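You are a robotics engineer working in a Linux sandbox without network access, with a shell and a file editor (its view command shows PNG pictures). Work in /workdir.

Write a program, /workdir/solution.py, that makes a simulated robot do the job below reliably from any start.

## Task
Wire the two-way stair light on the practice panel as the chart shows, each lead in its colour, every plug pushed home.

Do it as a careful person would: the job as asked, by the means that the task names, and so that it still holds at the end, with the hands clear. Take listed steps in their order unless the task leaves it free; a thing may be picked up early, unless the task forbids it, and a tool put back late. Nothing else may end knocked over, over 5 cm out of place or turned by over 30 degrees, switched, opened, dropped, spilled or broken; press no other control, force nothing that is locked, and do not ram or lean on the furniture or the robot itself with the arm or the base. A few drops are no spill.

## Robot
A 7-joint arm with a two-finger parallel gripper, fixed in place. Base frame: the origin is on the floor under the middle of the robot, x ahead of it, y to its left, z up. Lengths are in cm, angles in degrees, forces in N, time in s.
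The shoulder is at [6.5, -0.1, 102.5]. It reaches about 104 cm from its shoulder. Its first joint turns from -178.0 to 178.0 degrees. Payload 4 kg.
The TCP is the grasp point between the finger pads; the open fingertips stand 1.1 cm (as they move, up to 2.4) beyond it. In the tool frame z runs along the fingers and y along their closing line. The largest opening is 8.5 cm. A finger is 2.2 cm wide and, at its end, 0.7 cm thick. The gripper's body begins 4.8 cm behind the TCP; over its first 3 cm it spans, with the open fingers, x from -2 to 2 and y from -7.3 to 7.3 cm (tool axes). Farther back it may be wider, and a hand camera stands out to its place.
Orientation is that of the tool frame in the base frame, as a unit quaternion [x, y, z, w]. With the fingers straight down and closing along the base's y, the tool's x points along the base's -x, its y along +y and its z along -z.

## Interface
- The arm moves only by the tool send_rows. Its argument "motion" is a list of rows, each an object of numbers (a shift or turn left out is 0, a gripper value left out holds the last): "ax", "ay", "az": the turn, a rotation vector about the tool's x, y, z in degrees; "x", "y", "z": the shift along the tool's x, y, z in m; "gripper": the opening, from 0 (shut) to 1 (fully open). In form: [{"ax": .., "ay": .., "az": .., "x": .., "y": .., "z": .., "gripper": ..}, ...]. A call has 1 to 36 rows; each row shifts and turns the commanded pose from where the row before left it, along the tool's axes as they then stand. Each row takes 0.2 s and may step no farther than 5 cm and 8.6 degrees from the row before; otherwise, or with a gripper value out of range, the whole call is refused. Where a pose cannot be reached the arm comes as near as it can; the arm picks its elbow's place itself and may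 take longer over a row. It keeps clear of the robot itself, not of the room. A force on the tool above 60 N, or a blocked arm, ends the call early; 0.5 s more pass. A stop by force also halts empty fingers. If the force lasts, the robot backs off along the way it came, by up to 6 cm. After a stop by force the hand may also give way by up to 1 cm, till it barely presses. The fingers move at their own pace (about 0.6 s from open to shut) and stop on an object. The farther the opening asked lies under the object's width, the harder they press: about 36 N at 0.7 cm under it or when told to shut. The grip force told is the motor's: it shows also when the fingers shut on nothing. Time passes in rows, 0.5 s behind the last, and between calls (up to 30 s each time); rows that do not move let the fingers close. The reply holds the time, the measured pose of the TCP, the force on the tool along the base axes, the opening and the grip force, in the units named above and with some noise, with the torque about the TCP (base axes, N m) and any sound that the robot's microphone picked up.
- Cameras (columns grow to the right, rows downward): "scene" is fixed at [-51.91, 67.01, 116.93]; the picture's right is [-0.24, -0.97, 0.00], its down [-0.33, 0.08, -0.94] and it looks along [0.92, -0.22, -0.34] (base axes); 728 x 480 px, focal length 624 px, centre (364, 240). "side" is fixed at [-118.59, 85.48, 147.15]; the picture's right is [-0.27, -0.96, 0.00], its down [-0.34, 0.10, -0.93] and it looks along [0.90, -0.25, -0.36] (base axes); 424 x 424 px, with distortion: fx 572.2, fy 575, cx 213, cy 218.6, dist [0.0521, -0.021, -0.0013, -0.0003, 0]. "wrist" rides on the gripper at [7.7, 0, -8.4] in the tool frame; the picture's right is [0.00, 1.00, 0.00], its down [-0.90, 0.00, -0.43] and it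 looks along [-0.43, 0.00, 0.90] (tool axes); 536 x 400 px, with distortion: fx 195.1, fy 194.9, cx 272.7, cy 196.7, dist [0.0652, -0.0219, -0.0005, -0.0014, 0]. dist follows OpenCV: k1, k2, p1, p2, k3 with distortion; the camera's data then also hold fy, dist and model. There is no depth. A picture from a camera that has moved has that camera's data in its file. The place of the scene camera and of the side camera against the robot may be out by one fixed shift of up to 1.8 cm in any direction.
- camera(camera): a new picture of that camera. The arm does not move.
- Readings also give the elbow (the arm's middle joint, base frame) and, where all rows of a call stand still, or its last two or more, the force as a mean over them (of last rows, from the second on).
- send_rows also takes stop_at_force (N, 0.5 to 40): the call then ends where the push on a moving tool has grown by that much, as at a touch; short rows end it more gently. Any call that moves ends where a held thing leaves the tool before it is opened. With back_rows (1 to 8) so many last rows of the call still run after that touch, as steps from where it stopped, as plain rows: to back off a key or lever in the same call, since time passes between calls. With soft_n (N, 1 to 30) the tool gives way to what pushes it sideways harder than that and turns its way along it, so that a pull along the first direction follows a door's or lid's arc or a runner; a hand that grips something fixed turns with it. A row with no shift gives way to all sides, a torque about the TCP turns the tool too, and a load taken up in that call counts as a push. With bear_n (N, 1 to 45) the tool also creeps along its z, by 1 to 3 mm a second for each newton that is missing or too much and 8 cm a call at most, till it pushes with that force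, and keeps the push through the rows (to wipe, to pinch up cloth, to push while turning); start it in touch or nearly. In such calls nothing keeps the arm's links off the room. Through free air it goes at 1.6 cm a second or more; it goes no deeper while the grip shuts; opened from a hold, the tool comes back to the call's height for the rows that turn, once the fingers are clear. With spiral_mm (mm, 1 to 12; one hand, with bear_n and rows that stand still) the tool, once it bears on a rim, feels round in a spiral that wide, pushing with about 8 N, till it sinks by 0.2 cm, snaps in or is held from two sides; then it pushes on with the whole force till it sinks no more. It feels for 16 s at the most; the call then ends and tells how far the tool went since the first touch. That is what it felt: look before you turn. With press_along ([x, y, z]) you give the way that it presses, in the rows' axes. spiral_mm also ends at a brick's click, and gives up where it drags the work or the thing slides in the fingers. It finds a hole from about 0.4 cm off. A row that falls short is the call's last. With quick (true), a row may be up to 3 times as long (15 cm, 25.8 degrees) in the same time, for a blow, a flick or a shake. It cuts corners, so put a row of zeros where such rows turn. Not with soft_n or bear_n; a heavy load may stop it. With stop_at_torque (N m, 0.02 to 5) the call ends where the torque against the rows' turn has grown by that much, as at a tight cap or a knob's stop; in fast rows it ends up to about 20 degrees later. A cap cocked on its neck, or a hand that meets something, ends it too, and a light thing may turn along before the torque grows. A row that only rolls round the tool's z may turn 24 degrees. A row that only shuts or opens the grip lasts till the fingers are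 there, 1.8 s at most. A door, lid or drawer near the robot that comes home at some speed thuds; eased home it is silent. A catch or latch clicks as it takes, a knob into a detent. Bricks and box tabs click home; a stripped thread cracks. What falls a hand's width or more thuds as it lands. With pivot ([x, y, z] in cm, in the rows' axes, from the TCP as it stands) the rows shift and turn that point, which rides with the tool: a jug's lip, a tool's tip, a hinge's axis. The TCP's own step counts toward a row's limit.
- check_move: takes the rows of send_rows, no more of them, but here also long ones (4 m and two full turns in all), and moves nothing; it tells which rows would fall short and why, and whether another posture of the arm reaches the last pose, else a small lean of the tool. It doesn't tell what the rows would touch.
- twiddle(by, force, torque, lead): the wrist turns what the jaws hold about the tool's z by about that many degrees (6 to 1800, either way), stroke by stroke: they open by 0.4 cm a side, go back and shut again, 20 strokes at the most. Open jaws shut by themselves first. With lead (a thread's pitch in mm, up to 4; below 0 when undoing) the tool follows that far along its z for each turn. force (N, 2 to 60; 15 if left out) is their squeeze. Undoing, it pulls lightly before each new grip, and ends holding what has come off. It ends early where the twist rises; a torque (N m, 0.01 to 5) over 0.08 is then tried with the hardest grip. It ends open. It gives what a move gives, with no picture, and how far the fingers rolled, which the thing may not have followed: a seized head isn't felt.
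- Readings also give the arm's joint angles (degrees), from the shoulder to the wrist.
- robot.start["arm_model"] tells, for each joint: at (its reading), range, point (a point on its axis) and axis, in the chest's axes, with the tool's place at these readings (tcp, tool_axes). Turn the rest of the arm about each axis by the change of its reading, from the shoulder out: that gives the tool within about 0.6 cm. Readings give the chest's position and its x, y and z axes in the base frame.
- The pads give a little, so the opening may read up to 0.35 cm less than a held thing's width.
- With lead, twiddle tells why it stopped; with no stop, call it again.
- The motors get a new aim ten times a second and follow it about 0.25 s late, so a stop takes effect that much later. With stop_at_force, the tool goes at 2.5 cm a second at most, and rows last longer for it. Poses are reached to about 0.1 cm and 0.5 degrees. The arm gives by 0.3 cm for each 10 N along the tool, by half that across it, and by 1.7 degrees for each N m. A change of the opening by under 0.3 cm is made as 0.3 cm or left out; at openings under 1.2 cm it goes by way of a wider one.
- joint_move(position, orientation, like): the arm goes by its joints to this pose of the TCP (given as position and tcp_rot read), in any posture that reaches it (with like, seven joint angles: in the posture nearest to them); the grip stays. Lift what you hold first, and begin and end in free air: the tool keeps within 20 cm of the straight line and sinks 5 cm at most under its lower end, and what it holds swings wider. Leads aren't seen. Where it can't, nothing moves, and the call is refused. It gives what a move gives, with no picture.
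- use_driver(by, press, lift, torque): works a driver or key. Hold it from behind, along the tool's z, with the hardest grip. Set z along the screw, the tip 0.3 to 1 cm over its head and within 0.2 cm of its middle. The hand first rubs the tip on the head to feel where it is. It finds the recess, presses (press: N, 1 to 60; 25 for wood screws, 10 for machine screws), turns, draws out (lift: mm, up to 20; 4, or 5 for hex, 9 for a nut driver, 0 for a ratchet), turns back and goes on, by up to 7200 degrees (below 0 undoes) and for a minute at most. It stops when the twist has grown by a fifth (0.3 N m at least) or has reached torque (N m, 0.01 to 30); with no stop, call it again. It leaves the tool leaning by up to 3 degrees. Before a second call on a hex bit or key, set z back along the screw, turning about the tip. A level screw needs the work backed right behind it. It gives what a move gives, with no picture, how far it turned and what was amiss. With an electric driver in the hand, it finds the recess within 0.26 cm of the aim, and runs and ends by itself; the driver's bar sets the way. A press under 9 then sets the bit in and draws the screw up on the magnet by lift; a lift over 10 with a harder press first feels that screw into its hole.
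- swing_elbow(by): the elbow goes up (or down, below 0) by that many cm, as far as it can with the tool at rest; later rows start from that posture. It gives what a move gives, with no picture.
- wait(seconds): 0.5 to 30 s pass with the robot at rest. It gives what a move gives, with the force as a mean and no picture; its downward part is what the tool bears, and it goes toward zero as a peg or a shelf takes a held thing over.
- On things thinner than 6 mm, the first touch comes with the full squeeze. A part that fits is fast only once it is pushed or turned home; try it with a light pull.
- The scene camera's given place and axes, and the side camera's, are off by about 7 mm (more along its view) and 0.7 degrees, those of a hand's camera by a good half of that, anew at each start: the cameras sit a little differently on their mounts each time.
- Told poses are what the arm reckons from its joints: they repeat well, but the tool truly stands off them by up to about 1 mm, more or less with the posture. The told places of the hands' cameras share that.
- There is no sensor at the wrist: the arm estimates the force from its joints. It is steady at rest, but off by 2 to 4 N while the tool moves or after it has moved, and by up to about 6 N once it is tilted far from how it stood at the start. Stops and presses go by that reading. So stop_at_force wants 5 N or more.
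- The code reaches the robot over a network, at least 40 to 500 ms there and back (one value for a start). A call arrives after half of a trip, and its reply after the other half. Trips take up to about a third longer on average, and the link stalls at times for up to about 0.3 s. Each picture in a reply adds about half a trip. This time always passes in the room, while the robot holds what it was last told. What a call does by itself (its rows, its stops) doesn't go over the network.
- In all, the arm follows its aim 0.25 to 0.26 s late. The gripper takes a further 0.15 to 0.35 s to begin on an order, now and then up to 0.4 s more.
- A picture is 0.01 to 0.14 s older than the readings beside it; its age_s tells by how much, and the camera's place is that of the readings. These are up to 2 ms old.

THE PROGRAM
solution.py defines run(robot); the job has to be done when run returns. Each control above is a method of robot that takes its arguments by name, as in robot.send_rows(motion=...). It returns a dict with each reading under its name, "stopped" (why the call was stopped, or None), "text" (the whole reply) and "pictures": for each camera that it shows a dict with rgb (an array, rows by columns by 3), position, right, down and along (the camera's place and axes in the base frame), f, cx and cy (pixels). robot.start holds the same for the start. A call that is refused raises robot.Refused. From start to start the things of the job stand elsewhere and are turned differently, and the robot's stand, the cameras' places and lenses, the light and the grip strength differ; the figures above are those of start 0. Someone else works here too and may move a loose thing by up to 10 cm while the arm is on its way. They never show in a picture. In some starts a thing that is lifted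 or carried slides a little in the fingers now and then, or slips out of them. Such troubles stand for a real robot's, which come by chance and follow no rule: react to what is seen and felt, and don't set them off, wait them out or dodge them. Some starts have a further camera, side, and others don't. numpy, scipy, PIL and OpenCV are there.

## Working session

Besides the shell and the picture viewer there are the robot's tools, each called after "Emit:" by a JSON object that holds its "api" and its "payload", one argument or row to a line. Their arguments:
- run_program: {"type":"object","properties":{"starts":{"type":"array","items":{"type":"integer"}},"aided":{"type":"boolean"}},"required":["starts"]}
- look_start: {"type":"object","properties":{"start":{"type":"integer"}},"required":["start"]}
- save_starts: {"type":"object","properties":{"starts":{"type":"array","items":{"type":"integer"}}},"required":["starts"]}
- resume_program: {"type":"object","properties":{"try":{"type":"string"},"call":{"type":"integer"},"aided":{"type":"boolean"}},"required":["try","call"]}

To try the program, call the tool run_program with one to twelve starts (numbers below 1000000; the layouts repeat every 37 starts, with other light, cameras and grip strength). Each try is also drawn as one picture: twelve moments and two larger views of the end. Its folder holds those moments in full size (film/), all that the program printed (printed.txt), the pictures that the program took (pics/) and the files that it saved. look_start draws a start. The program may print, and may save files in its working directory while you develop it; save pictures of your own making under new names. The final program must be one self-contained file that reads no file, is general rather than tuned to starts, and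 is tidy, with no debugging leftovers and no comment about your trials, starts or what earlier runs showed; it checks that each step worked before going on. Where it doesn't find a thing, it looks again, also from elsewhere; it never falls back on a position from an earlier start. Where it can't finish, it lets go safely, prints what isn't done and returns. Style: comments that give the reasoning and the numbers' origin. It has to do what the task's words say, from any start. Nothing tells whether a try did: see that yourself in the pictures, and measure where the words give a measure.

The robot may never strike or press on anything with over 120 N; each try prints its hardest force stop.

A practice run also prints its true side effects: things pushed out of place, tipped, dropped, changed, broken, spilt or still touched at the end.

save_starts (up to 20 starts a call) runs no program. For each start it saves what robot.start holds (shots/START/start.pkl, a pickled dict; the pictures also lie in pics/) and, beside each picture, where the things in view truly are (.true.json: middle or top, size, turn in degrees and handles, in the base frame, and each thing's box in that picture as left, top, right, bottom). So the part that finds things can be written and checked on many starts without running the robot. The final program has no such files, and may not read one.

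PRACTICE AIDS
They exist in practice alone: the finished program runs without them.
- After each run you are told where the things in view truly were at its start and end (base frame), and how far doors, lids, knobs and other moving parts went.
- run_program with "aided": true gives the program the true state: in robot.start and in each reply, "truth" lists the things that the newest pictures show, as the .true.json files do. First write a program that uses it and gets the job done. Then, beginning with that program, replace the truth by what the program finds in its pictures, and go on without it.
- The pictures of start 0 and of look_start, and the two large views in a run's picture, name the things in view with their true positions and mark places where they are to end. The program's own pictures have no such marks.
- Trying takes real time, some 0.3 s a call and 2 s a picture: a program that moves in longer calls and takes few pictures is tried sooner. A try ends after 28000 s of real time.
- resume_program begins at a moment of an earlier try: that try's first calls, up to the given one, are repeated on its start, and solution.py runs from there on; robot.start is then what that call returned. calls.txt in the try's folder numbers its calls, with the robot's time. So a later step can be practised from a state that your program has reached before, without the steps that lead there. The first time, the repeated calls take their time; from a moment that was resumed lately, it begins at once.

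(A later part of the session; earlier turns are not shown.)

```bash
cd /workdir/dev; cat src/30_view.py; sed -n 1,372p src/40_plugs.py
```

```text
# ---------------------------------------------------------------- pictures
class View:
    """One picture with its camera."""

    def __init__(self, picture):
        self.rgb = picture["rgb"]
        self.focal = np.array([picture["f"], picture.get("fy", picture["f"])])
        self.centre = np.array([picture["cx"], picture["cy"]])
        self.dist = np.array(picture.get("dist", np.zeros(5)), float)
        axes = np.stack([picture["right"], picture["down"], picture["along"]], 1)
        squared = Rotation.from_matrix(axes).as_matrix()
        self.told = Pose(np.array(picture["position"], float), squared)
        self.p, self.R = self.told

    def place(self, mount, origin, axes):
        """Put the camera in the work frame, with its mount's error (shift, turn) taken out."""
        p, R = self.told
        self.p = (p + R @ mount[:3] - origin) @ axes
        self.R = axes.T @ R @ Rotation.from_rotvec(mount[3:], degrees=True).as_matrix()
        return self

    def project(self, points):
        local = (points - self.p) @ self.R
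        depth = np.maximum(local[..., 2], 1e-3)
        x, y = local[..., 0] / depth, local[..., 1] / depth
        k1, k2, p1, p2, _ = self.dist
        r2 = np.minimum(x * x + y * y, 3.2)    # the lens formula folds back beyond the corners
        gain = 1 + r2 * (k1 + k2 * r2)
        xy = np.clip(x * y, -2, 2)
        u = x * gain + 2 * p1 * xy + p2 * (r2 + 2 * np.minimum(x * x, r2))
        v = y * gain + 2 * p2 * xy + p1 * (r2 + 2 * np.minimum(y * y, r2))
        return np.stack([u, v], -1) * self.focal + self.centre

    def rays(self, pixels):
        flat = cv2.undistortPoints(((pixels - self.centre) / self.focal).reshape(-1, 1, 2),
                                   np.eye(3), self.dist).reshape(-1, 2)
        return unit(np.c_[flat, np.ones(len(flat))]) @ self.R.T

    def sample(self, image, points, outside=0.0):
        """The image's values where points show."""
        uv = np.clip(self.project(points), -9, 9999).astype(np.float32).reshape(-1, 2)
        padded = np.pad(uv, ((0, -len(uv) % 1024), (0, 0))).reshape(-1, 1024, 2)
        values = cv2.remap(image, padded, None, cv2.INTER_LINEAR, borderValue=outside)
        return values.reshape(-1, *image.shape[2:])[:len(uv)].reshape(
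            points.shape[:-1] + image.shape[2:])


def coloured_spots(view):
    """Middles and colours of the compact red, yellow and green spots in a picture."""
    image = cv2.GaussianBlur(view.rgb.astype(np.float32), (0, 0), 0.7)
    light = image.sum(2)
    white = np.median(image[light >= np.percentile(light, 97)], 0)
    r, g, b = (image / white).transpose(2, 0, 1)
    masks = {"red": (r - np.maximum(g, b) > 0.25 * r + 0.05) & (g - b < 0.4 * (r - b)),
             "yellow": (g - b > 0.22 * g + 0.04) & (r > 0.9 * g) & (g - b > 0.4 * (r - b)),
             "green": g - np.maximum(r, b) > 0.12 * g + 0.02}
    pixels, colours = [], []
    for colour, mask in masks.items():
        mask = cv2.morphologyEx(mask.astype(np.uint8), cv2.MORPH_CLOSE, np.ones((3, 3)))
        _, _, stats, middles = cv2.connectedComponentsWithStats(mask)
        for (_, _, width, height, area), middle in zip(stats[1:], middles[1:]):
            if 6 <= area < 900 and area > 0.4 * width * height:
                pixels.append(middle)
                colours.append(colour)
    return np.array(pixels).reshape(-1, 2), np.array(colours)


Match = namedtuple("Match", "score origin heading sockets pixels")
FOUND = 7         # a match counts from this many of the 12 coloured sockets on


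def match_panel(view):
    """Find the socket grid in one picture (base frame).

    Seen on any level plane under the camera the grid keeps its shape, and its scale tells the
    panel's height. The chart's copy of it leans, so it is distorted and does not match.
    """
    best = Match(0, None, None, None, None)
    pixels, colours = coloured_spots(view)
    if len(pixels) < 6:
        return best
    rays = view.rays(pixels)
    below = rays[:, 2] < -0.1
    pixels, colours, rays = pixels[below], colours[below], rays[below]
    spots = (rays[:, 0] + 1j * rays[:, 1]) / -rays[:, 2]
    grid = GRID[:, 0] + 1j * GRID[:, 1]
    same = GRID_COLOURS[:, None] == colours
    for a, b in itertools.combinations(range(len(grid)), 2):
        i, j = np.nonzero(same[a][:, None] & same[b] & ~np.eye(len(spots), dtype=bool))
        if abs(grid[a] - grid[b]) < 8 or not len(i):
            continue
        scale = (grid[b] - grid[a]) / (spots[j] - spots[i])
        seen = grid[a] + scale[:, None] * (spots - spots[i][:, None])
        miss = np.where(same, abs(seen[:, None] - grid[:, None]), 9)
        at_table_height = abs(view.p[2] - abs(scale) - 80) < 35
        scores = np.exp(-(miss.min(2) / 0.7) ** 2).sum(1) * at_table_height
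        k = scores.argmax()
        if scores[k] > best.score:
            offset = (spots[i[k]] - grid[a] / scale[k]) * abs(scale[k])
            found = miss[k].min(1) < 0.7
            best = Match(scores[k], view.p + [offset.real, offset.imag, -abs(scale[k])],
                         -np.degrees(np.angle(scale[k])), np.nonzero(found)[0],
                         pixels[miss[k].argmin(1)[found]])
    return best


def disc_middles(view):
    """Indices and exact pixels of the sockets whose discs show whole, from their rims."""
    darkest = cv2.GaussianBlur(view.rgb.min(2).astype(np.float32), (0, 0), 0.6)
    spokes = np.array([level(a) for a in np.arange(0, 360, 10)])
    radii = np.linspace(0.55, 1.55, 34)
    model = np.c_[np.ones(len(spokes)), spokes[:, :2]]
    indices, middles = [], []
    for index, middle in enumerate(GRID.copy()):
        for _ in range(3):
            values = view.sample(darkest, middle + spokes[:, None] * radii[:, None])
            rise = np.gradient(values, axis=1)
            near = abs(np.arange(len(radii)) - rise.argmax(1)[:, None]) < 7
            weight = np.maximum(rise - rise.max(1, keepdims=True) / 2, 0) * near + 1e-9
            rim = weight @ radii / weight.sum(1)
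            trust = np.ones(len(spokes))
            for _ in range(5):
                fit = np.linalg.lstsq(model * trust[:, None], rim * trust, rcond=None)[0]
                miss = abs(model @ fit - rim)
                trust = 1 / (1 + (miss / 0.05) ** 2)
            middle[:2] += np.clip(fit[1:], -0.4, 0.4)
        contrast = np.median(values[:, -6] - values[:, 3]) / (np.median(values[:, -6]) + 1)
        if abs(fit[0] - DISC) < 0.08 and np.mean(miss < 0.06) > 0.75 and contrast > 0.3:
            indices.append(index)
            middles.append(middle)
    return np.array(indices, int), view.project(np.array(middles).reshape(-1, 3))


def calibrate(views, origin, heading):
    """Fit the hand camera's mount error and the panel's place to the sockets in all views.

    Gives None if too few views show them, or if they disagree by over half a pixel.
    """
    def settle(x):
        for view in views:
            view.place(x[:6], x[6:9], turn("Z", x[9]))

    def misses(x, seen):
        settle(x)
        # The mount is told to be off by some 4 mm and 0.4 degrees.
        return np.concatenate([(view.project(GRID[which]) - pixels).ravel()
                               for view, (which, pixels) in zip(views, seen) if len(which)]
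                              + [x[:6] * 0.3])

    matches = [match_panel(view.place(np.zeros(6), np.zeros(3), np.eye(3))) for view in views]
    seen = [(m.sockets, m.pixels) if m.score >= FOUND else ([], []) for m in matches]
    x = np.r_[np.zeros(6), origin, heading]
    for _ in range(3):
        if sum(len(which) > 5 for which, _ in seen) < 3:
            return None
        x = least_squares(misses, x, args=(seen,), loss="soft_l1", f_scale=0.4).x
        error = np.median(abs(misses(x, seen)))
        seen = [disc_middles(view) for view in views]
    return (x[:6], x[6:9], x[9]) if error < 0.5 else None


def chart_pose(x, y, heading):
    """The middle of the chart's foot, and its axes: to the right, up the sheet, out of it."""
    return Pose(np.array([x, y, TABLE]), turn("ZX", [heading, 90 - CHART_LEAN]))


def find_chart(views):
    """Slide and turn the chart behind the panel till its coloured dots fall on their colours."""
    places = np.mgrid[-24:24:0.7, 8:36:0.7].reshape(2, -1).T
    feet = np.c_[places, np.full(len(places), TABLE)]
    headings = np.arange(-36, 37, 2)
    scores = np.zeros((len(headings), len(places)))
    for view in views:
        r, g, b = cv2.GaussianBlur(view.rgb.astype(np.float32), (0, 0), 1.5).transpose(2, 0, 1)
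        for colour, tint in (("red", r - g), ("yellow", g - b), ("green", 2 * (g - r))):
            tint = np.clip(tint / (r + g + b + 30), 0, 0.15)
            dots = CHART_DOTS[GRID_COLOURS == colour]
            for score, heading in zip(scores, headings):
                offsets = dots @ chart_pose(0, 0, heading).R[:, :2].T
                score += view.sample(tint, feet + offsets[:, None]).sum(0)
    i, j = np.unravel_index(scores.argmax(), scores.shape)
    return chart_pose(*places[j], headings[i])


def chart_distance(chart, points):
    """Distance from the chart, taken as solid behind its sheet to cover its prop."""
    half, height = CHART_SIZE[0] / 2, CHART_SIZE[1]
    return box_distance((points - chart.p) @ chart.R, [-half, -8, -14], [half, height, 0])


def solid_distance(points):
    """Distance from the table and the panel."""
    return np.minimum(points[..., 2] - TABLE, box_distance(points, *PANEL))


def sphere_distance(points, spheres):
    """Distance from the nearest of some spheres (x, y, z, radius)."""
    gaps = np.linalg.norm(points[..., None, :] - spheres[:, :3], axis=-1) - spheres[:, 3]
    return gaps.min(-1)


# ---------------------------------------------------------------- plugs and cords
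Plug = namedtuple("Plug", "colour p axis quality")     # axis points toward the pin


class Sight(View):
    """A placed picture of the hand camera, sorted into the leads' four colours.

    For each colour, `share` is how much of a pixel it covers, `known` is 0 where the picture
    cannot tell (own fingers, a like-coloured background, a lead of another colour in the way)
    and `inside` is the signed distance, in pixels, from the colour's outline.
    """

    def analyse(self, chart):
        height, width = self.rgb.shape[:2]
        columns, rows = np.meshgrid(np.arange(width, dtype=float), np.arange(height, dtype=float))
        rays = self.rays(np.c_[columns.ravel(), rows.ravel()]).reshape(height, width, 3)
        self.pixel_rays = rays.astype(np.float32)
        # The fingertips begin at row 216, and the linkages fall away to both sides.
        clear = rows < 212 + 0.6 * np.maximum(abs(columns - self.centre[0]) - 50, 0)

        slabs = (PANEL[:, None, None] - self.p) / np.where(rays == 0, 1e-9, rays)
        enter, leave = slabs.min(0).max(-1), slabs.max(0).min(-1)
        on_panel = (enter < leave) & (enter > 0)
        to_table = (TABLE - self.p[2]) / np.minimum(rays[..., 2], -1e-3)
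        self.range = np.where(on_panel, enter, to_table).astype(np.float32)
        hit = self.p + rays * self.range[..., None]
        on_top = on_panel & (hit[..., 2] > -0.02)
        eye, slopes = (self.p - chart.p) @ chart.R, rays @ chart.R
        sheet = eye - slopes * eye[2] / np.minimum(slopes[..., 2:], -1e-3)
        on_chart = ~on_panel & (abs(sheet[..., 0]) < CHART_SIZE[0] / 2) & (sheet[..., 1] > 0)
        clear &= ~on_chart
        self.reach = self.range * clear
        on_table = ~on_panel & (abs(hit[..., 0]) < 48) & (abs(hit[..., 1] + 3) < 16)

        # Exposure and cast change, so colours count against the table's grey; the panel's
        # white is 1.75 times that.
        image = cv2.GaussianBlur(self.rgb.astype(np.float32), (0, 0), 0.6)
        plain = np.r_[image[on_table & clear], image[on_top & clear] / [1.75, 1.75, 1.63]]
        image /= np.median(plain if len(plain) > 500 else image[clear], 0).astype(np.float32)
        r, g, b = image.transpose(2, 0, 1)
        # Against that grey, (r - g, g - b) is (0.89, 0.03) for red, (0.26, 0.94) for yellow and
        # (-0.5, 0.4) for green. Each mix below is 1 for its colour and 0 for the other two.
        u, v = r - g, g - b - 0.1 * on_top.astype(np.float32)
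        strength = {"red": (u - 0.28 * abs(v)) / 0.88,
                    "yellow": np.minimum(v / 0.94, (v + 0.8 * u) / 1.15),
                    "green": np.minimum(0.28 * v - u, 3 * v + 0.2) / 0.61}
        self.share = {}
        for colour, value in strength.items():
            # Weighing the colour against the background's grey that is left makes shade drop out.
            value = np.maximum(value - 0.1, 0)
            grey = np.maximum(image.min(2) - 0.4 * value - 0.03, 0.02) / np.where(on_top, 1.6, 1.0)
            share = value / (value + grey)
            self.share[colour] = np.clip((share - 0.15) / 0.65, 0, 1, dtype=np.float32)
        coloured = np.maximum.reduce(list(self.share.values()))
        # Brass is a faint yellow, (0.15, 0.25); so are the blurred fringes of yellow and green.
        fringe = np.maximum(strength["yellow"], strength["green"] + 0.2)
        fringe = cv2.dilate(fringe, np.ones((5, 5)))
        self.brass = (np.clip(np.minimum(v / 0.15 - 0.2, u / 0.05 + 0.3), 0, 1)
                      * np.clip((0.75 - fringe) / 0.25, 0, 1))
        # Black plastic is 0.35 of the grey, shadows are 0.55 or more. The closing fills the
        # glint on a plug's upper face.
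        around = cv2.morphologyEx(image.min(2), cv2.MORPH_CLOSE, np.ones((25, 25)))
        limit = 0.75 * np.clip(around, 0.8, np.where(on_top, 1.6, 1.0)).astype(np.float32)
        black = np.clip((limit - image.max(2)) / (limit - 0.4), 0, 1)
        self.share["black"] = cv2.morphologyEx(
            black * np.clip(1 - 3 * coloured, 0, 1), cv2.MORPH_CLOSE,
            cv2.getStructuringElement(cv2.MORPH_ELLIPSE, (5, 5)))

        gaps = np.linalg.norm(hit[on_top][:, None, :2] - GRID[:, :2], axis=-1)
        discs = {}
        for colour in COLOURS:
            discs[colour] = np.zeros_like(on_top)
            discs[colour][on_top] = gaps[:, GRID_COLOURS == colour].min(1, initial=9) < DISC + 0.25
        # Dark by themselves: the panel's sides, its row of fittings, and the floor.
        dark = (on_panel & (~on_top | (hit[..., 1] > 5.8))) | (around < 0.6)
        discs["black"] |= cv2.dilate(dark.astype(np.uint8), np.ones((5, 5))) > 0
        leads = {c: cv2.dilate(np.uint8((self.share[c] > 0.5) & ~discs[c]), np.ones((3, 3)))
                 for c in COLOURS}
        self.known, self.inside = {}, {}
        for colour, share in self.share.items():
            hidden = np.any([leads[c] for c in COLOURS if c != colour], 0) & (share < 0.5)
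            known = clear & ~discs[colour] & ~hidden
            mask = ((share > 0.33) | ~known).astype(np.uint8)    # blur makes cords faint
            inward = cv2.distanceTransform(mask, cv2.DIST_L2, 3)
            outward = cv2.distanceTransform(1 - (mask & known), cv2.DIST_L2, 3)
            self.known[colour] = known.astype(np.float32)
            self.inside[colour] = np.where(mask & known, inward - 0.8, 0.2 - outward)
        return self

    def shows(self, points):
        """Whether points lie in the picture, in front of the fingers, the panel and the table."""
        return np.linalg.norm(points - self.p, axis=-1) < self.sample(self.reach, points) + 0.5

    def depth_in(self, colour, points):
        """How deep (cm) points lie in the colour's outline, and whether the picture can tell."""
        distance = np.linalg.norm(points - self.p, axis=-1)
        inside, known, reach = np.moveaxis(self.sample(
            np.dstack([self.inside[colour], self.known[colour], self.range]), points), -1, 0)
        return inside * distance / self.focal[0], (known > 0.5) & (distance < reach + 0.5)


def depths(sights, colour, points):
    return map(np.array, zip(*(sight.depth_in(colour, points) for sight in sights)))


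def carve(sights, colour, low, high):
    """Cells of 0.4 cm that show in this colour from all sides, and how thick the thing is there."""
    cells = np.mgrid[tuple(slice(a, b, 1.6) for a, b in zip(low, high))].reshape(3, -1).T
    halves = np.array(list(itertools.product((-0.25, 0.25), repeat=3)))
    for size in (1.6, 0.8, 0.4):
        if size < 1.6:
            cells = (cells[:, None] + 2 * size * halves).reshape(-1, 3)
        cells = cells[(box_distance(cells, *PANEL) > 0.2 - size / 2) & (cells[:, 2] > TABLE)]
        if not len(cells):
            return cells, np.zeros(0), np.zeros(0, int)
        depth, known = depths(sights, colour, cells)
        agree = np.sum(known & (depth > 0.1 - 0.8 * size), 0)
        # One of many views may be blocked by something unforeseen, such as the lamp.
        keep = (agree >= 2) & (known.sum(0) - agree <= agree // 3)
        cells, depth, known, agree = cells[keep], depth[:, keep], known[:, keep], agree[keep]
    thickness = np.sum(known * np.clip(depth, -0.1, 0.6), 0) / (known.sum(0) + 0.3)
    return cells, thickness, np.where(known.sum(0) == agree, agree, 0)


def lumps(cells, thickness, views, colour):
    """Carved cells, merged into lumps of 0.8 cm: x, y, z, weight and the colour's number."""
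    # Two views alone leave ghosts where their rays cross; those count for less.
    weight = np.where(thickness > 0.3, 0.06, 0.03) * np.interp(views, [0, 2, 3], [0.2, 0.25, 1])
    lump = np.unique(np.floor(cells / 0.8), axis=0, return_inverse=True)[1].ravel()
    total = np.bincount(lump, weight)
    middles = np.array([np.bincount(lump, weight * c) for c in cells.T]).T / total[:, None]
    return np.c_[middles, total, np.full(len(total), COLOURS.index(colour))][total > 0.02]


def ways_along(cord, start, ends):
    """The lengths of the ways through a cord's cells from one point to others; 99 for none."""
    nodes = cKDTree(np.concatenate([[start], ends, np.unique(np.round(cord / 0.6), axis=0) * 0.6]))
    graph = nodes.sparse_distance_matrix(nodes, 4.0, output_type="coo_matrix")
    graph.data += 4 * np.maximum(graph.data - 1.1, 0)         # gaps in the cord cost extra
    return np.minimum(dijkstra(graph, indices=0)[1:1 + len(ends)], 99)


class Outline:
    """The pixels round one place in all sights, to lay a plug's outline over."""

    # From, to and radius of body, sleeve, the cord's first straight stretch, and pin, as they
    # look through the lens: blur rounds the body's front and fills the step behind it.
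    PARTS = ((-2.0, 1.1, BODY_R), (-3.0, -2.0, 0.45), (-4.0, -3.0, 0.25), (1.1, TIP, 0.2))

    def __init__(self, sights, colour, place):
        self.colour, parts = colour, []
        # A yellow cord, blurred, looks like brass, so yellow plugs go by their shape alone.
        self.pin = 0.0 if colour == "yellow" else 0.7
        for index, sight in enumerate(sights):
            distance = np.linalg.norm(place - sight.p)
            size = distance / sight.focal[0]
            near = sight.pixel_rays @ np.float32(unit(place - sight.p)) > np.cos(5 / distance)
            near &= (sight.known[colour] > 0) & (sight.range > distance - 2.5)
            # Only pixels on or beside the plug can steer the fit; the rest are thinned out.
            close = (sight.inside[colour] * size > -0.5) | (sight.brass > 0.2)
            sparse = np.zeros_like(near)
            sparse[::2, ::2] = True
            near &= close | sparse
            n = near.sum()
            parts.append((sight.pixel_rays[near], np.tile(sight.p, (n, 1)),
                          np.c_[sight.share[colour][near], sight.brass[near]], np.full(n, size),
                          np.where(close[near], size, 2 * size), np.full(n, index)))
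        self.rays, self.eyes, self.shown, self.size, self.side, self.sight = map(
            np.concatenate, zip(*parts))
        self.eyes -= self.rays * np.sum((self.eyes - place) * self.rays, 1, keepdims=True)
        self.moments = np.cross(self.eyes, self.rays)

    def beyond(self, p, axis):
        """How far each pixel's ray passes outside the plastic and outside the pin."""
        sine = self.rays @ axis
        cosine = np.sqrt(np.maximum(1 - sine * sine, 1e-6))
        across = abs(self.moments @ axis - self.rays @ np.cross(axis, p)) / cosine
        offset = self.eyes - p
        along = (offset @ axis - sine * np.einsum("ij,ij->i", offset, self.rays)) / cosine
        flat, gaps = np.maximum(abs(sine), 0.15), []
        for rear, front, radius in self.PARTS:
            # A cylinder shows as a band with half an ellipse at each end.
            past = abs(along - (rear + front) / 2 * cosine) - (front - rear) / 2 * cosine
            x = np.maximum(past, 0) / flat
            rim = np.sqrt(x * x + across * across) + 1e-9
            end = (rim - radius) * rim / np.sqrt((x / flat) ** 2 + across * across + 1e-12)
            gaps.append(np.where(past > 0, end, np.maximum(across - radius, past - radius * flat)))
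        return np.min(gaps[:3], 0), gaps[3]

    def cover(self, p, axis):
        plastic, pin = (0.5 - 0.5 * np.tanh(gap / self.size) for gap in self.beyond(p, axis))
        return np.c_[plastic, self.pin * pin * (1 - plastic)]

    def gain(self, p, axis):
        """The area that the plug explains, less the area it wrongly claims."""
        cover = self.cover(p, axis)
        return self.side ** 2 @ (cover * (2 * self.shown - cover)) @ [1, 3]

    def fit(self, p, axis, rounds=14, height=None):
        sideways = np.linalg.svd(axis[None])[2][1:]

        def plug(x):
            return p + x[:3], unit(axis + x[3:] @ sideways / 2)

        def misses(x):
            at, toward = plug(x - 1)
            flat = [] if height is None else [20 * (at[2] - height), 40 * toward[2]]
            return np.r_[((self.cover(at, toward) - self.shown) * self.side[:, None]).ravel(),
                         5 * sunk(at, toward), 0.03 * (x - 1), flat]

        # The solver sizes its first steps by the start values, so those are ones, not zeros.
        best = least_squares(misses, np.ones(5), diff_step=0.01, max_nfev=rounds, xtol=2e-3)
        return plug(best.x - 1)

    def settle(self, p, axis):
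        """Fit closely; a plug that may as well lie flat on the table or the panel does so."""
        free = self.fit(p, axis)
        height = LYING + (TABLE if free[0][2] < -1 else 0)
        if abs(free[0][2] - height) < 0.6 and abs(free[1][2]) < 0.3:
            flat = self.fit(*free, height=height)
            if self.gain(*flat) > 0.94 * self.gain(*free):
                return flat
        return free

    def judge(self, p, axis, others=()):
        """A plug fills its outline in at least two views, has a pin, and is bare round about.

        Pixels that other plugs explain do not count: rays to two real plugs also cross in the air.
        """
        cover, area = self.cover(p, axis), self.side ** 2
        for other in others:
            if np.linalg.norm(other.p - p) < 15:
                area = area * (np.minimum(*self.beyond(other.p, other.axis)) > 0.15)
        if np.sum(np.bincount(self.sight, area * cover[:, 0] * self.shown[:, 0], 1) > 1.3) < 2:
            return Plug(self.colour, p, axis, 0.0)
        filled, pin = (area @ (cover * self.shown) + [0, 0.05]) / (area @ cover ** 2 + [0, 0.1])
        margin = area * (abs(self.beyond(p, axis)[0] - 0.5) < 0.2)
        spill = margin @ self.shown[:, 0] / (margin.sum() + 1e-9)
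        return Plug(self.colour, p, axis, min(filled, 1) - spill + 0.4 * min(pin, 0.6) - 0.24)


def sunk(p, axis):
    """How deep a plug's tip, body and sleeve would lie in the table or the panel."""
    points = p[..., None, :] + axis[..., None, :] * np.array([TIP, FRONT, REAR, SLEEVE])[:, None]
    radius = np.array([0.1, 0.6, 0.6, 0.3]) * np.linalg.norm(axis[..., None, :2], axis=-1)
    depth = np.maximum(radius - solid_distance(points), 0)
    # A pin may stand in a socket.
    over = np.linalg.norm(points[..., 0, None, :2] - GRID[:, :2], axis=-1).min(-1) < 0.6
    depth[..., 0] *= ~over
    return depth


def sphere(n):
    """n directions, evenly spread (the sunflower pattern)."""
    z = np.linspace(-1, 1, n)
    around = np.arange(n) * np.pi * (3 - np.sqrt(5))
    return np.c_[np.sqrt(1 - z * z)[:, None] * np.c_[np.cos(around), np.sin(around)], z]


def plug_at(sights, colour, place):
    """The pixels round a thick spot, and the plug (middle, axis) that best explains them."""
    axes = sphere(400)
    steps = np.arange(-4.8, 4.9, 0.4)
    depth, known = depths(sights, colour, place + axes[:, None] * steps[:, None])
    scores, shifts = [], np.arange(-1.2, 1.7, 0.4)
    for shift in shifts:
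        s = steps - shift
        # Thick along the body, thin along the cord, and nothing beyond the pin.
        want = np.interp(s, [REAR - 0.3, REAR + 0.6, FRONT - 0.6, FRONT], [0.25, 0.6, 0.6, 0.0])
        fits = np.where(s < FRONT, np.minimum(depth - want, 0), 0.4 * np.minimum(-depth, 0))
        fits = np.where(known, np.maximum(fits, -0.6), -0.1) * (abs(s + 0.3) < 3.6)
        scores.append(fits.sum((0, 2)) - 3 * np.maximum(
            sunk(place + shift * axes, axes).max(1) - 0.3, 0) * len(sights))
    scores = np.array(scores)
    outline, guesses = Outline(sights, colour, place), []
    for _ in range(3):
        i, j = np.unravel_index(scores.argmax(), scores.shape)
        guesses.append(outline.fit(place + shifts[i] * axes[j], axes[j], 7))
        scores[:, axes @ axes[j] > 0.75] = -1e9
    p, axis = max(guesses, key=lambda guess: outline.gain(*guess))
    both_ways = (p, axis), outline.fit(p + (FRONT + REAR) * axis, -axis, 7)
    return outline, outline.settle(*max(both_ways, key=lambda guess: outline.gain(*guess)))


def along_plug(plug, stations):
    return plug.p + np.multiply.outer(stations, plug.axis)


def missing(sights, plug):
    """Whether two sights or more, and no fewer than see it, look straight through a plug."""
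    depth, known = depths(sights, plug.colour, along_plug(plug, np.linspace(-1.5, 0.3, 7)))
    seen, through = (np.sum(known & test, 1) > 3 for test in (depth > 0.15, depth < 0))
    return through.sum() >= max(2, seen.sum())


def height_over_home(sights, socket):
    """How far a red or yellow plug stands out of its socket; 0 if the sights cannot tell.

    The gauge is the near edge of the body's rear face, which is lit from above: at home that
    step in brightness lies 2.84 over the panel. Views steeper than 52 degrees blur it.
    """
    colour, heights, found = SOCKETS[socket][2], np.arange(-0.55, 0.8, 0.05), []
    for sight in sights:
        toward = unit(sight.p - PLACE[socket] - 3 * UP)
        near = unit(toward * [1, 1, 0])
        strip = (PLACE[socket] + BODY_R * near + np.multiply.outer(2.84 + heights, UP)[:, None]
                 + np.multiply.outer(np.linspace(-0.2, 0.2, 9), np.cross(near, UP)))
        light = np.convolve(sight.sample(sight.rgb, strip).max(2).mean(1), [1, 2, 1], "valid") + 1
        step = (light[2:] - light[:-2]) / light[1:-1]
        in_view = sight.sample(sight.share[colour] * sight.known[colour], strip[2:-4]).min() > 0.6
        if in_view and toward[2] < np.sin(np.radians(52)) and step.max() > 0.03:
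            found.append(heights[2 + step.argmax()])
    return np.median(found) if len(found) > 2 else 0.0


def true_colour(sights, plug):
    """Whether a plug shows in its own colour; one of another colour could hide a mere cord."""
    def votes(colour):
        depth, known = depths(sights, colour, along_plug(plug, np.linspace(-1.2, 0.6, 5)))
        return np.sum(known & (depth > 0.3))

    return votes(plug.colour) >= max(map(votes, COLOURS))


def handles(sights, plug, cord):
    """Straight stretches of cord a few cm behind a plug, each in the form of a Plug."""
    spots = cord[abs(np.linalg.norm(cord - plug.p, axis=1) - 6) < 2.5]
    if not len(spots):
        return []
    axes = sphere(200)[100:]
    lines = spots[:, None, None] + axes[:, None] * np.linspace(-1, 1, 5)[:, None]
    depth, known = depths(sights, plug.colour, lines)
    # Only a thin line, seen from its side, tells where a cord is; before a plug any ghost shows.
    fits = np.where(known, np.interp(depth, [-0.2, 0.1, 0.25, 0.4], [-2, 1, 1, 0]), 0).mean(3)
    end_on = unit(plug.p - np.array([sight.p for sight in sights])) @ axes.T
    fits = np.sum(fits * np.sqrt(1 - end_on ** 2)[:, None], 0)
    found = []
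    for i in np.argsort(-fits.max(1)):
        if fits[i].max() > 1.8 and all(np.linalg.norm(spots[i] - h.p) > 1 for h in found):
            found.append(plug._replace(p=spots[i], axis=axes[fits[i].argmax()]))
    ways = ways_along(cord, plug.p, np.reshape([handle.p for handle in found], (-1, 3)))
    return [handle for handle, way in zip(found, ways) if way < 15]


def find_plugs(sights, colour, cells, thickness, fixed=()):
    """All plugs of a colour among carved cells, but for those known to be fixed in sockets."""
    body = np.linspace(REAR, FRONT, 7)

    def away_from(plug, points, gap):
        return np.linalg.norm(points[:, None] - along_plug(plug, body), axis=-1).min(1) > gap

    spots = cells[np.argsort(-thickness)][:np.sum(thickness > 0.3)]
    spots = spots[(solid_distance(spots) > 0.3) & (sphere_distance(spots, FITTINGS) > 0.3)]
    for plug in fixed:
        spots = spots[away_from(plug, spots, 1.1)]
    guesses = []
    while len(spots) and len(guesses) < 20:
        outline, pose = plug_at(sights, colour, spots[0])
        spots = spots[np.linalg.norm(spots - spots[0], axis=1) > 1.3]
        guesses.append((outline, pose))
        plug = outline.judge(*pose)
        if plug.quality > 0.8:
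            spots = spots[away_from(plug, spots, 1.4)]
    plugs = list(fixed)
    for outline, pose in sorted(guesses, key=lambda guess: -guess[0].gain(*guess[1])):
        plug = outline.judge(*pose, plugs)
        if (plug.quality > 0.55 and true_colour(sights, plug)
                and all(away_from(other, plug.p[None], 0.9)[0] for other in plugs)):
            plugs.append(plug)
    return plugs[len(fixed):]
```

```bash
cd /workdir; ls runs | tail -20; cat lg.sh; cat dev/g1.py dev/g2.py dev/g5.py dev/off.py dev/ed.py
```

```text
024_start131
024_start134
024_start135
024_start136
024_start137
024_start85
025_start27
025_start28
025_start29
025_start30
025_start31
025_start32
025_start33
025_start34
025_start35
025_start36
026_start27
026_start31
026_start33
026_start34
#!/bin/bash
# lg.sh run from to [pattern to drop]
awk -v a=${2:-0} -v b=${3:-9999} '/^@/{n=substr($1,2)+0; if(n>=a&&n<=b)print} /^Trace|Error/{print}' /workdir/runs/$1/out.txt | grep -v "${4:-refit\|gripped}" | sed -E 's/ +/ /g; s/\[ /[/g; s/ \]/]/g; s/^(@[0-9]+) [0-9]+s/\1/; s/; the commanded.*//; s/the arm was stopped: stopped //; s/-0\. /0 /g; s/\. / /g; s/\.\]/]/g' | cut -c1-${W:-210}
exec(open('off.py').read())
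for n in (496,550,709,760):
    job,vs,L=loadlook('026_start34',n)
    plugs=job.take_in(vs,['yellow'],L['centre'],26)
    p=max(plugs,key=lambda p:p.p[0]); pl=job.planner; anchor=seated_plug('switch A 1')
    out=[]
    for skew in (0,-20,20,-35,35):
        g=pl.grasps(p,(48,56,64,72,80),skew=skew); out.append((skew,len(g),g and round(g[0].cost,1)))
    print(n,p.p,p.axis,out)
    _g=pl.grasps
    for skew in (0,20,-20):
        pl.grasps=lambda plug,angles,skew=skew:_g(plug,angles,skew=skew)
        m=next(pl.plans([p],['switch B 1'],anchor,None),None); print('   direct',skew,m and (round(m.grasp.cost,1),m.grasp.angle,angles_of(m.waypoints[-1].R).round()))
    job.seated.remove('switch A 1')
    m=next(job.planner.plans([anchor],['switch A 1','switch B 1'],None,-12.0),None); print('   anew',m and (round(m.grasp.cost,1),m.socket))
exec(open('off.py').read())
import os
from PIL import Image
def pic(f):
    j=json.load(open(f[:-4]+'.json')); j['rgb']=np.array(Image.open(f).convert('RGB')); return j
def setup(d):
    fs=sorted(glob.glob(f'/workdir/runs/{d}/pics/*_wrist.png'),key=lambda f:int(os.path.basename(f).split('_')[0]))
    ms=[match_panel(View(pic(f))) for f in fs[:5]]; best=max(ms,key=lambda m:m.score)
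    S=[Sight(pic(f)) for f in fs[1:11]]
    mount,o,h=calibrate(S,best.origin,best.heading); ax=turn('Z',h)
    chart=find_chart([s.place(mount,o,ax) for s in S])
    return fs,lambda f:Sight(pic(f)).place(mount,o,ax).analyse(chart),o,ax
if __name__=='__main__':
    fs,get,o,ax=setup('025_start34'); print(len(fs),[(s,(np.array(p)-o)@ax) for s,p in [('hi',[50.4,32.1,79.5])]])
    for f in fs[70:]:
        s=get(f); t=unit(s.p-PLACE['switch B 2']-3*UP); el=np.degrees(np.arcsin(t[2]))
        if el<52 and np.linalg.norm(s.p-PLACE['switch B 2'])<36:
            h=[height_over_home([s]*3,k) for k in ('switch B 2','switch A 2')]
            if any(h): print(os.path.basename(f)[:-10],'%.0f/%.0f'%(el,heading_of(t)),'%.2f %.2f'%tuple(h),end=' | ')
exec(open('off.py').read())
import os
tot=0
for d in sorted(sum([glob.glob('/workdir/runs/%s_*'%r) for r in ('019','021','023','024','026')],[])):
    out=[]; tot+=1
    for f in sorted(glob.glob(d+'/look*.pkl'),key=lambda f:int(os.path.basename(f)[4:-4])):
        L=pickle.load(open(f,'rb')); C=L['clutter']
        if not len(C): continue
        on=(C[:,0]>-18)&(C[:,0]<16.5)&(C[:,1]>-6)&(C[:,1]<5.5)&(C[:,2]>0)&(C[:,2]<3)
        used={SOCKETS[s][2] for s in L['seated']}
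        for c in ('yellow','green','black'):
            w=C[on&(C[:,4]==COLOURS.index(c)),3].sum()
            if c not in used and w>(1.5 if c!='black' else 3) and len(L['seated'])<(6 if c=='yellow' else 10): out.append('%s:%s%d:%.1f'%(os.path.basename(f)[4:-4],c[0],len(L['seated']),w))
    if out: print(os.path.basename(d),int(d.split('start')[1])%37,len(out),*out[:3],out[-1])
print(tot)
# offline helpers
import glob, pickle, json, sys, time
for f in sorted(glob.glob('/workdir/dev/src/*.py')): exec(compile(open(f).read(),f,'exec'))
np.set_printoptions(precision=2, suppress=True, linewidth=200)
def mkview(d):
    v=View.__new__(View); v.__dict__.update(d); v.told=Pose(*v.told); return v
def survey(s):
    vs,mount,o,h=pickle.load(open(f'/workdir/runs/008_start{s}/views.pkl','rb'))
    return [mkview(d).place(mount,o,turn('Z',h)) for d in vs],o,h
def truth(s,o,h):
    out={}
    for f in glob.glob(f'/workdir/shots/{s}/pics/*.true.json'):
        d=json.load(open(f)); d=d if isinstance(d,list) else d.get('things',d)
        for t in d:
            if 'plug' in t['name']: out[tuple(t['centre'])]=(t['name'].split()[0],(np.array(t['centre'])-o)@turn('Z',h),level(t['yaw']-90-h))
    return list(out.values())
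def records(d):
    f=open(f'/workdir/runs/{d}/rec.pkl','rb'); out=[]
    while True:
        try: out.append(pickle.load(f))
        except EOFError: return out
def loadlook(d,n):
    L=pickle.load(open(f'/workdir/runs/{d}/look{n:03d}.pkl','rb'))
    class Rb: pass
    rb=Rb(); rb.start=L['reading']; job=Job(rb); job.arm.set_frame(L['origin'],heading_of(L['axes'][:,0])); job.chart=Pose(*L['chart']); job.seated=list(L['seated']); job.clutter=L['clutter']; job.mount=L['mount']
    job.loose={c:[Plug(*p) for p in l] for c,l in L['loose'].items()}
    vs=[]
    for d in L['views']:
        v=Sight.__new__(Sight); v.__dict__.update(d); v.rgb=cv2.imdecode(d['rgb'],1); v.told=Pose(*v.told); vs.append(v.analyse(job.chart))
    return job,vs,L
def frame(s):
    st=pickle.load(open(f'/workdir/shots/{s}/start.pkl','rb')); m=match_panel(View(st['pictures']['wrist'])); o=m.origin.copy(); o[2]=78; return o,turn('Z',round(m.heading/45)*45),st
class Ed:
    def __init__(s,f): s.f='/workdir/dev/src/'+f; s.s=open(s.f).read()
    def __enter__(s): return s
    def __exit__(s,t,*a):
        if t is None: open(s.f,'w').write(s.s)
    def rep(s,a,b):
        assert s.s.count(a)==1,(s.s.count(a),a); s.s=s.s.replace(a,b)
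    def span(s,a,b,new):
        assert s.s.count(a)==1,(s.s.count(a),a); i=s.s.index(a); j=s.s.index(b,i+1) if b else len(s.s); s.s=s.s[:i]+new+s.s[j:]
```

```bash
cd /workdir; for r in 025_start27 025_start34 026_start27 026_start34; do echo == $r; ls runs/$r | head -30 | tr '\n' ' '; echo; cat runs/$r/printed.txt | cut -c1-200 | head -40; done
```

```text
== 025_start27
calls.txt film film.png pics printed.txt solution.py 
switch B C to lamp L: the plug did not snap home
switch A C to fuse OUT: the plug did not snap home
switch A 1 to switch B 1: the fingers did not close on the plug alone
supply N to lamp N: the plug did not snap home
lamp E to supply E: the plug has been moved
lamp E to supply E: the plug did not snap home
lamp E to supply E: the plug has been moved
lamp E to supply E: the plug did not snap home
lamp E to supply E: the plug did not arrive: stopped in row 14: the held thing left the tool; the commanded pose is now the measured one
lamp E to supply E: the plug did not arrive: stopped in row 15: the held thing left the tool; the commanded pose is now the measured one
lamp E to supply E: the plug did not arrive: it fell short
switch B C to lamp L: the plug has been moved
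switch B C to lamp L: the fingers did not close on the plug alone
switch B C to lamp L: there is no way to take the plug
switch B C to lamp L: the plug did not snap home
switch B C to lamp L: the fingers did not close on the plug alone
switch B C to lamp L: the fingers did not close on the plug alone
switch B C to lamp L: the fingers did not close on the plug alone
Not wired: lamp L
== 025_start34
calls.txt film film.png pics printed.txt solution.py 
fuse IN to supply L: something is caught under the plug
switch B C to lamp L: the arm was stopped: it fell short
lamp E to supply E: something is caught under the plug
All 14 plugs are home.
== 026_start27
calls.txt film film.png look039.pkl look059.pkl look098.pkl look114.pkl look146.pkl look160.pkl look183.pkl look214.pkl look252.pkl look269.pkl look308.pkl look325.pkl look350.pkl look390.pkl look425.pkl look440.pkl look471.pkl look500.pkl look534.pkl look552.pkl look587.pkl look617.pkl look656.pkl look669.pkl look707.pkl look731.pkl look765.pkl 
switch B C to lamp L: a plug is not quite home
switch A 2 to switch B 2: something is caught under the plug
lamp E to supply E: the plug did not snap home
All 14 plugs are home.
== 026_start34
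calls.txt film film.png look039.pkl look052.pkl look080.pkl look1009.pkl look1048.pkl look1083.pkl look1121.pkl look1154.pkl look1190.pkl look120.pkl look1223.pkl look1255.pkl look135.pkl look173.pkl look185.pkl look209.pkl look240.pkl look277.pkl look291.pkl look323.pkl look364.pkl look380.pkl look415.pkl look428.pkl look441.pkl look454.pkl look466.pkl 
switch A 2 to switch B 2: something is caught under the plug
Not wired: switch B 1
```

View /workdir/runs/025_start27/film.png

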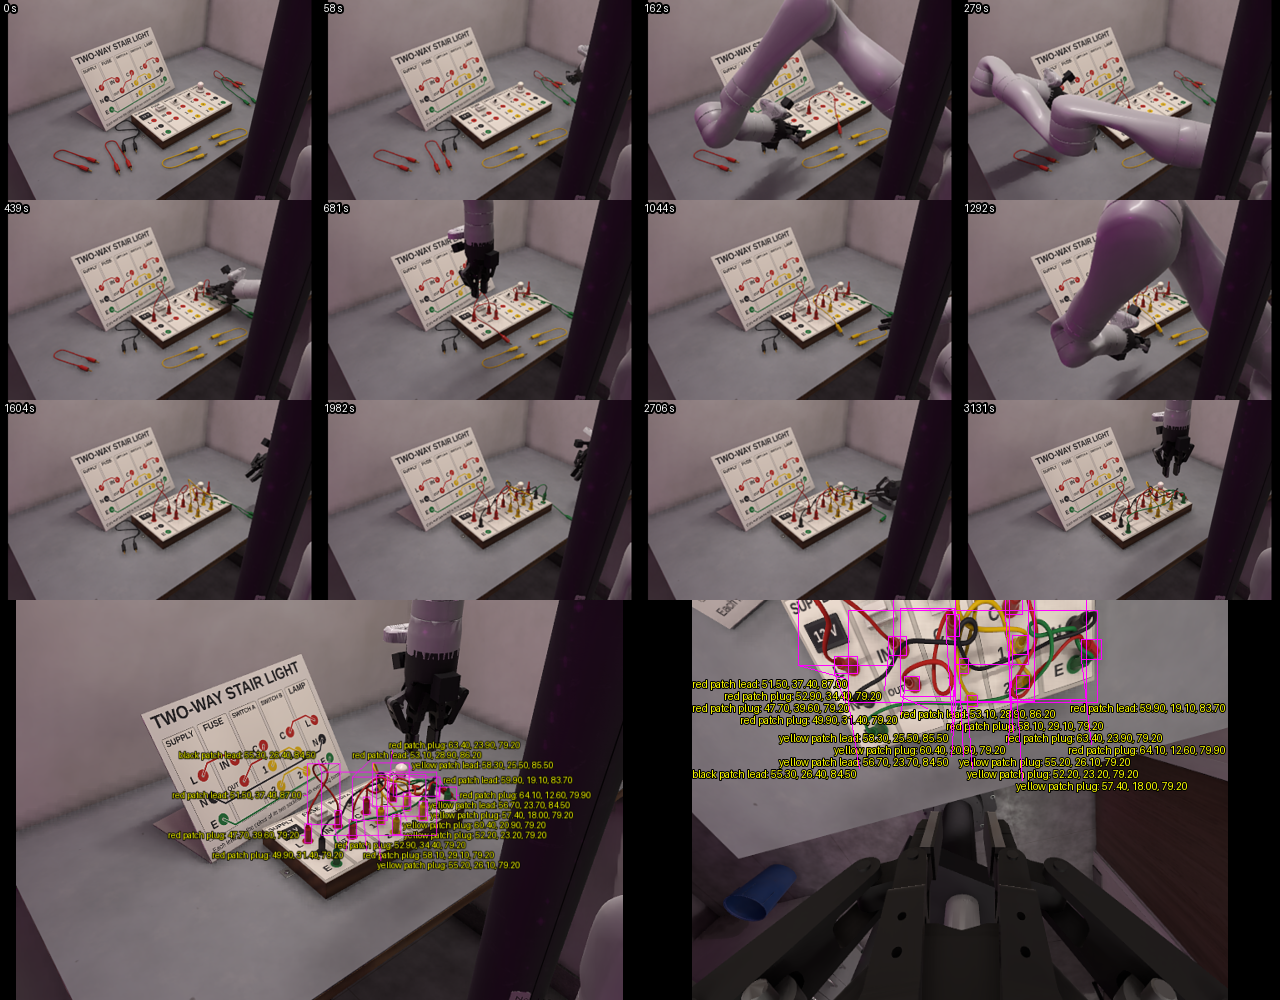

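```bash
cd /workdir; W=200 bash lg.sh 026_start27 0 420 'refit\|gripped\|pushed\|lowered\|spiral' | head -60; cat mont.py
```

```text
@39 all [r[37.3 4.5 -3.4][0.45 -0.89 0] q0.82 | r[34.2 3.9 -3.3][-0.16 -0.99 -0.01] q0.89 | r[-44.8 1.8 -3.3][0.45 -0.89 0] q0.93 | r[-41.3 3.6 -3.3][0.44 -0.9 0] q0.89 | r[-36.6 -4.6 -3.3][-0.27 -0.9
@59 found [fuse IN | supply L] [-32.79 -5.7 -3.32] [r[-41.3 3.7 -3.3][0.46 -0.89 0] q0.90 | r[-44.9 1.9 -3.3][0.46 -0.89 0] q0.90 | r[-36.7 -4.6 -3.3][-0.25 -0.97 0] q0.87 | r[-32.8 -5.6 -3.3][-0.25 -
@59 plan c6.0 r[-36.7 -4.6 -3.3][-0.25 -0.97 0] q0.87 a64 d0.5 m0 pick[75 0 -26] -> fuse IN [-8.8 2.6 4.8] [50 0 64] n7
@98 found [supply L] [-5.92 -7 -1] [r[-3.8 -9.4 -2][-0.36 -0.65 -0.67] q0.99]
@98 gaps [75]
@114 found [supply L] [-7.4 -4.8 1.2] [r[-3.7 -9.4 -2][-0.37 -0.66 -0.66] q0.95]
@114 gaps [2.16]
@114 plan c2.9 r[-3.7 -9.4 -2][-0.37 -0.66 -0.66] q0.95 a64 d0.8 m0 pick[69 9 16] -> supply L [-15.7 2.6 4.8] [60 0 64] n5
@146 inspected 2
@146 height fuse IN 0.00
@146 height supply L 0.05
@160 found [switch B C | lamp L] [34.22 3.86 -3.3] [r[37.5 4.4 -3.3][0.31 -0.95 0] q0.88 | r[34.1 3.7 -3.3][-0.07 -1 -0] q0.91]
@160 plan c13.3 r[37.5 4.4 -3.3][0.31 -0.95 0] q0.88 a135 d0.5 m0 pick[108 0 45] -> None [24.4 -12.4 -1.1] [105 0 45] n4
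@183 found [switch B C | lamp L] [24.03 -10.99 -2.27] [r[29.9 -6 -3.3][0.93 -0.38 0] q0.94 | r[24.6 -10.8 -3][0.2 -0.97 -0.15] q0.90]
@183 plan c9.2 r[29.9 -6 -3.3][0.93 -0.38 0] q0.94 a64 d0.5 m0 pick[158 0 -26] -> switch B C [8.1 2.2 4.8] [110 0 64] n7
@214 found [lamp L] [5.92 -7 -1] [r[4 -10.5 -2.2][-0.05 -0.8 -0.6] q0.98]
@214 gaps [0]
@214 plan c2.3 r[4 -10.5 -2.2][-0.05 -0.8 -0.6] q0.98 a64 d1.1 m0 pick[94 10 11] -> lamp L [14.8 2.7 4.8] [90 0 64] n5
@252 inspected 4
@252 height switch B C 0.25
@252 trouble a plug is not quite home False
@269 found [switch B C] [7.4 4.2 0] []
@269 plan c4.0 r[7.4 4.2 1.6][0 0 -1] q1.00 a56 d0.8 m0 pick[18 0 56] -> switch B C [7.4 2.4 5.6] [90 0 56] n5
@308 inspected 4
@308 height switch B C 0.00
@308 height lamp L -0.05
@325 found [switch A C | fuse OUT] [-41.29 3.67 -3.34] [r[-44.7 1.9 -3.3][0.46 -0.89 0] q0.87 | r[-41.2 3.7 -3.3][0.46 -0.89 0] q0.87]
@325 plan c4.2 r[-41.2 3.7 -3.3][0.46 -0.89 0] q0.87 a105 d0.5 m1 pick[-63 0 -15] -> None [-35.8 0.7 -1] [-60 0 -15] n4
@350 found [switch A C | fuse OUT] [-35.94 0.97 -3.06] [r[-44.6 1.1 -3.3][-0.11 -0.99 0] q0.90 | r[-36 1 -3.3][0.33 -0.94 0] q0.87]
@350 plan c5.3 r[-36 1 -3.3][0.33 -0.94 0] q0.87 a72 d0.5 m0 pick[109 0 -18] -> fuse OUT [-6.3 -1.8 4.5] [120 0 72] n7
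@390 found [switch A C] [-5.92 -7 -1] [r[-10.9 -9.4 -2.2][0.39 -0.68 -0.63] q0.97]
@390 gaps [1.68]
@390 plan c2.0 r[-10.9 -9.4 -2.2][0.39 -0.68 -0.63] q0.97 a64 d1.1 m0 pick[104 -19 15] -> switch A C [0 2.7 4.8] [90 0 64] n5
import pickle,cv2,numpy as np,sys
def load(i): return pickle.load(open(f'shots/{i}/start.pkl','rb'))
for g in range(0,27,9):
    ims=[load(i)['pictures']['scene']['rgb'] for i in range(g,g+9)]
    print([im.shape for im in ims])
    ims=[cv2.resize(im,(728,480)) for im in ims]
    M=np.vstack([np.hstack(ims[r*3:r*3+3]) for r in range(3)])
    cv2.imwrite(f'v/scene{g}.png',M[...,::-1])
for i in range(27):
    d=load(i); print(i,d['position'],d['tcp_rot'],d['joint angles'],d['chest position'],d['pictures']['wrist']['f'],d['pictures']['wrist']['rgb'].shape, d['pictures']['scene']['position'],d['pictures']['scene']['f'])
```

```bash
cd /workdir; diff -r dev/src dev/src_run025 && echo same; ls shots | tr '\n' ' '; ls runs/026_start27/pics | head -14; ls runs/026_start34/pics | head -14
```

```text
same
0 1 10 11 12 13 14 15 16 17 18 19 2 20 21 22 23 24 25 26 3 4 5 6 7 8 9 000_scene.json
000_scene.png
000_side.json
000_side.png
000_wrist.json
000_wrist.png
008_wrist.json
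008_wrist.png
012_wrist.json
012_wrist.png
017_wrist.json
017_wrist.png
021_wrist.json
021_wrist.png
000_scene.json
000_scene.png
000_side.json
000_side.png
000_wrist.json
000_wrist.png
008_wrist.json
008_wrist.png
012_wrist.json
012_wrist.png
016_wrist.json
016_wrist.png
021_wrist.json
021_wrist.png
```

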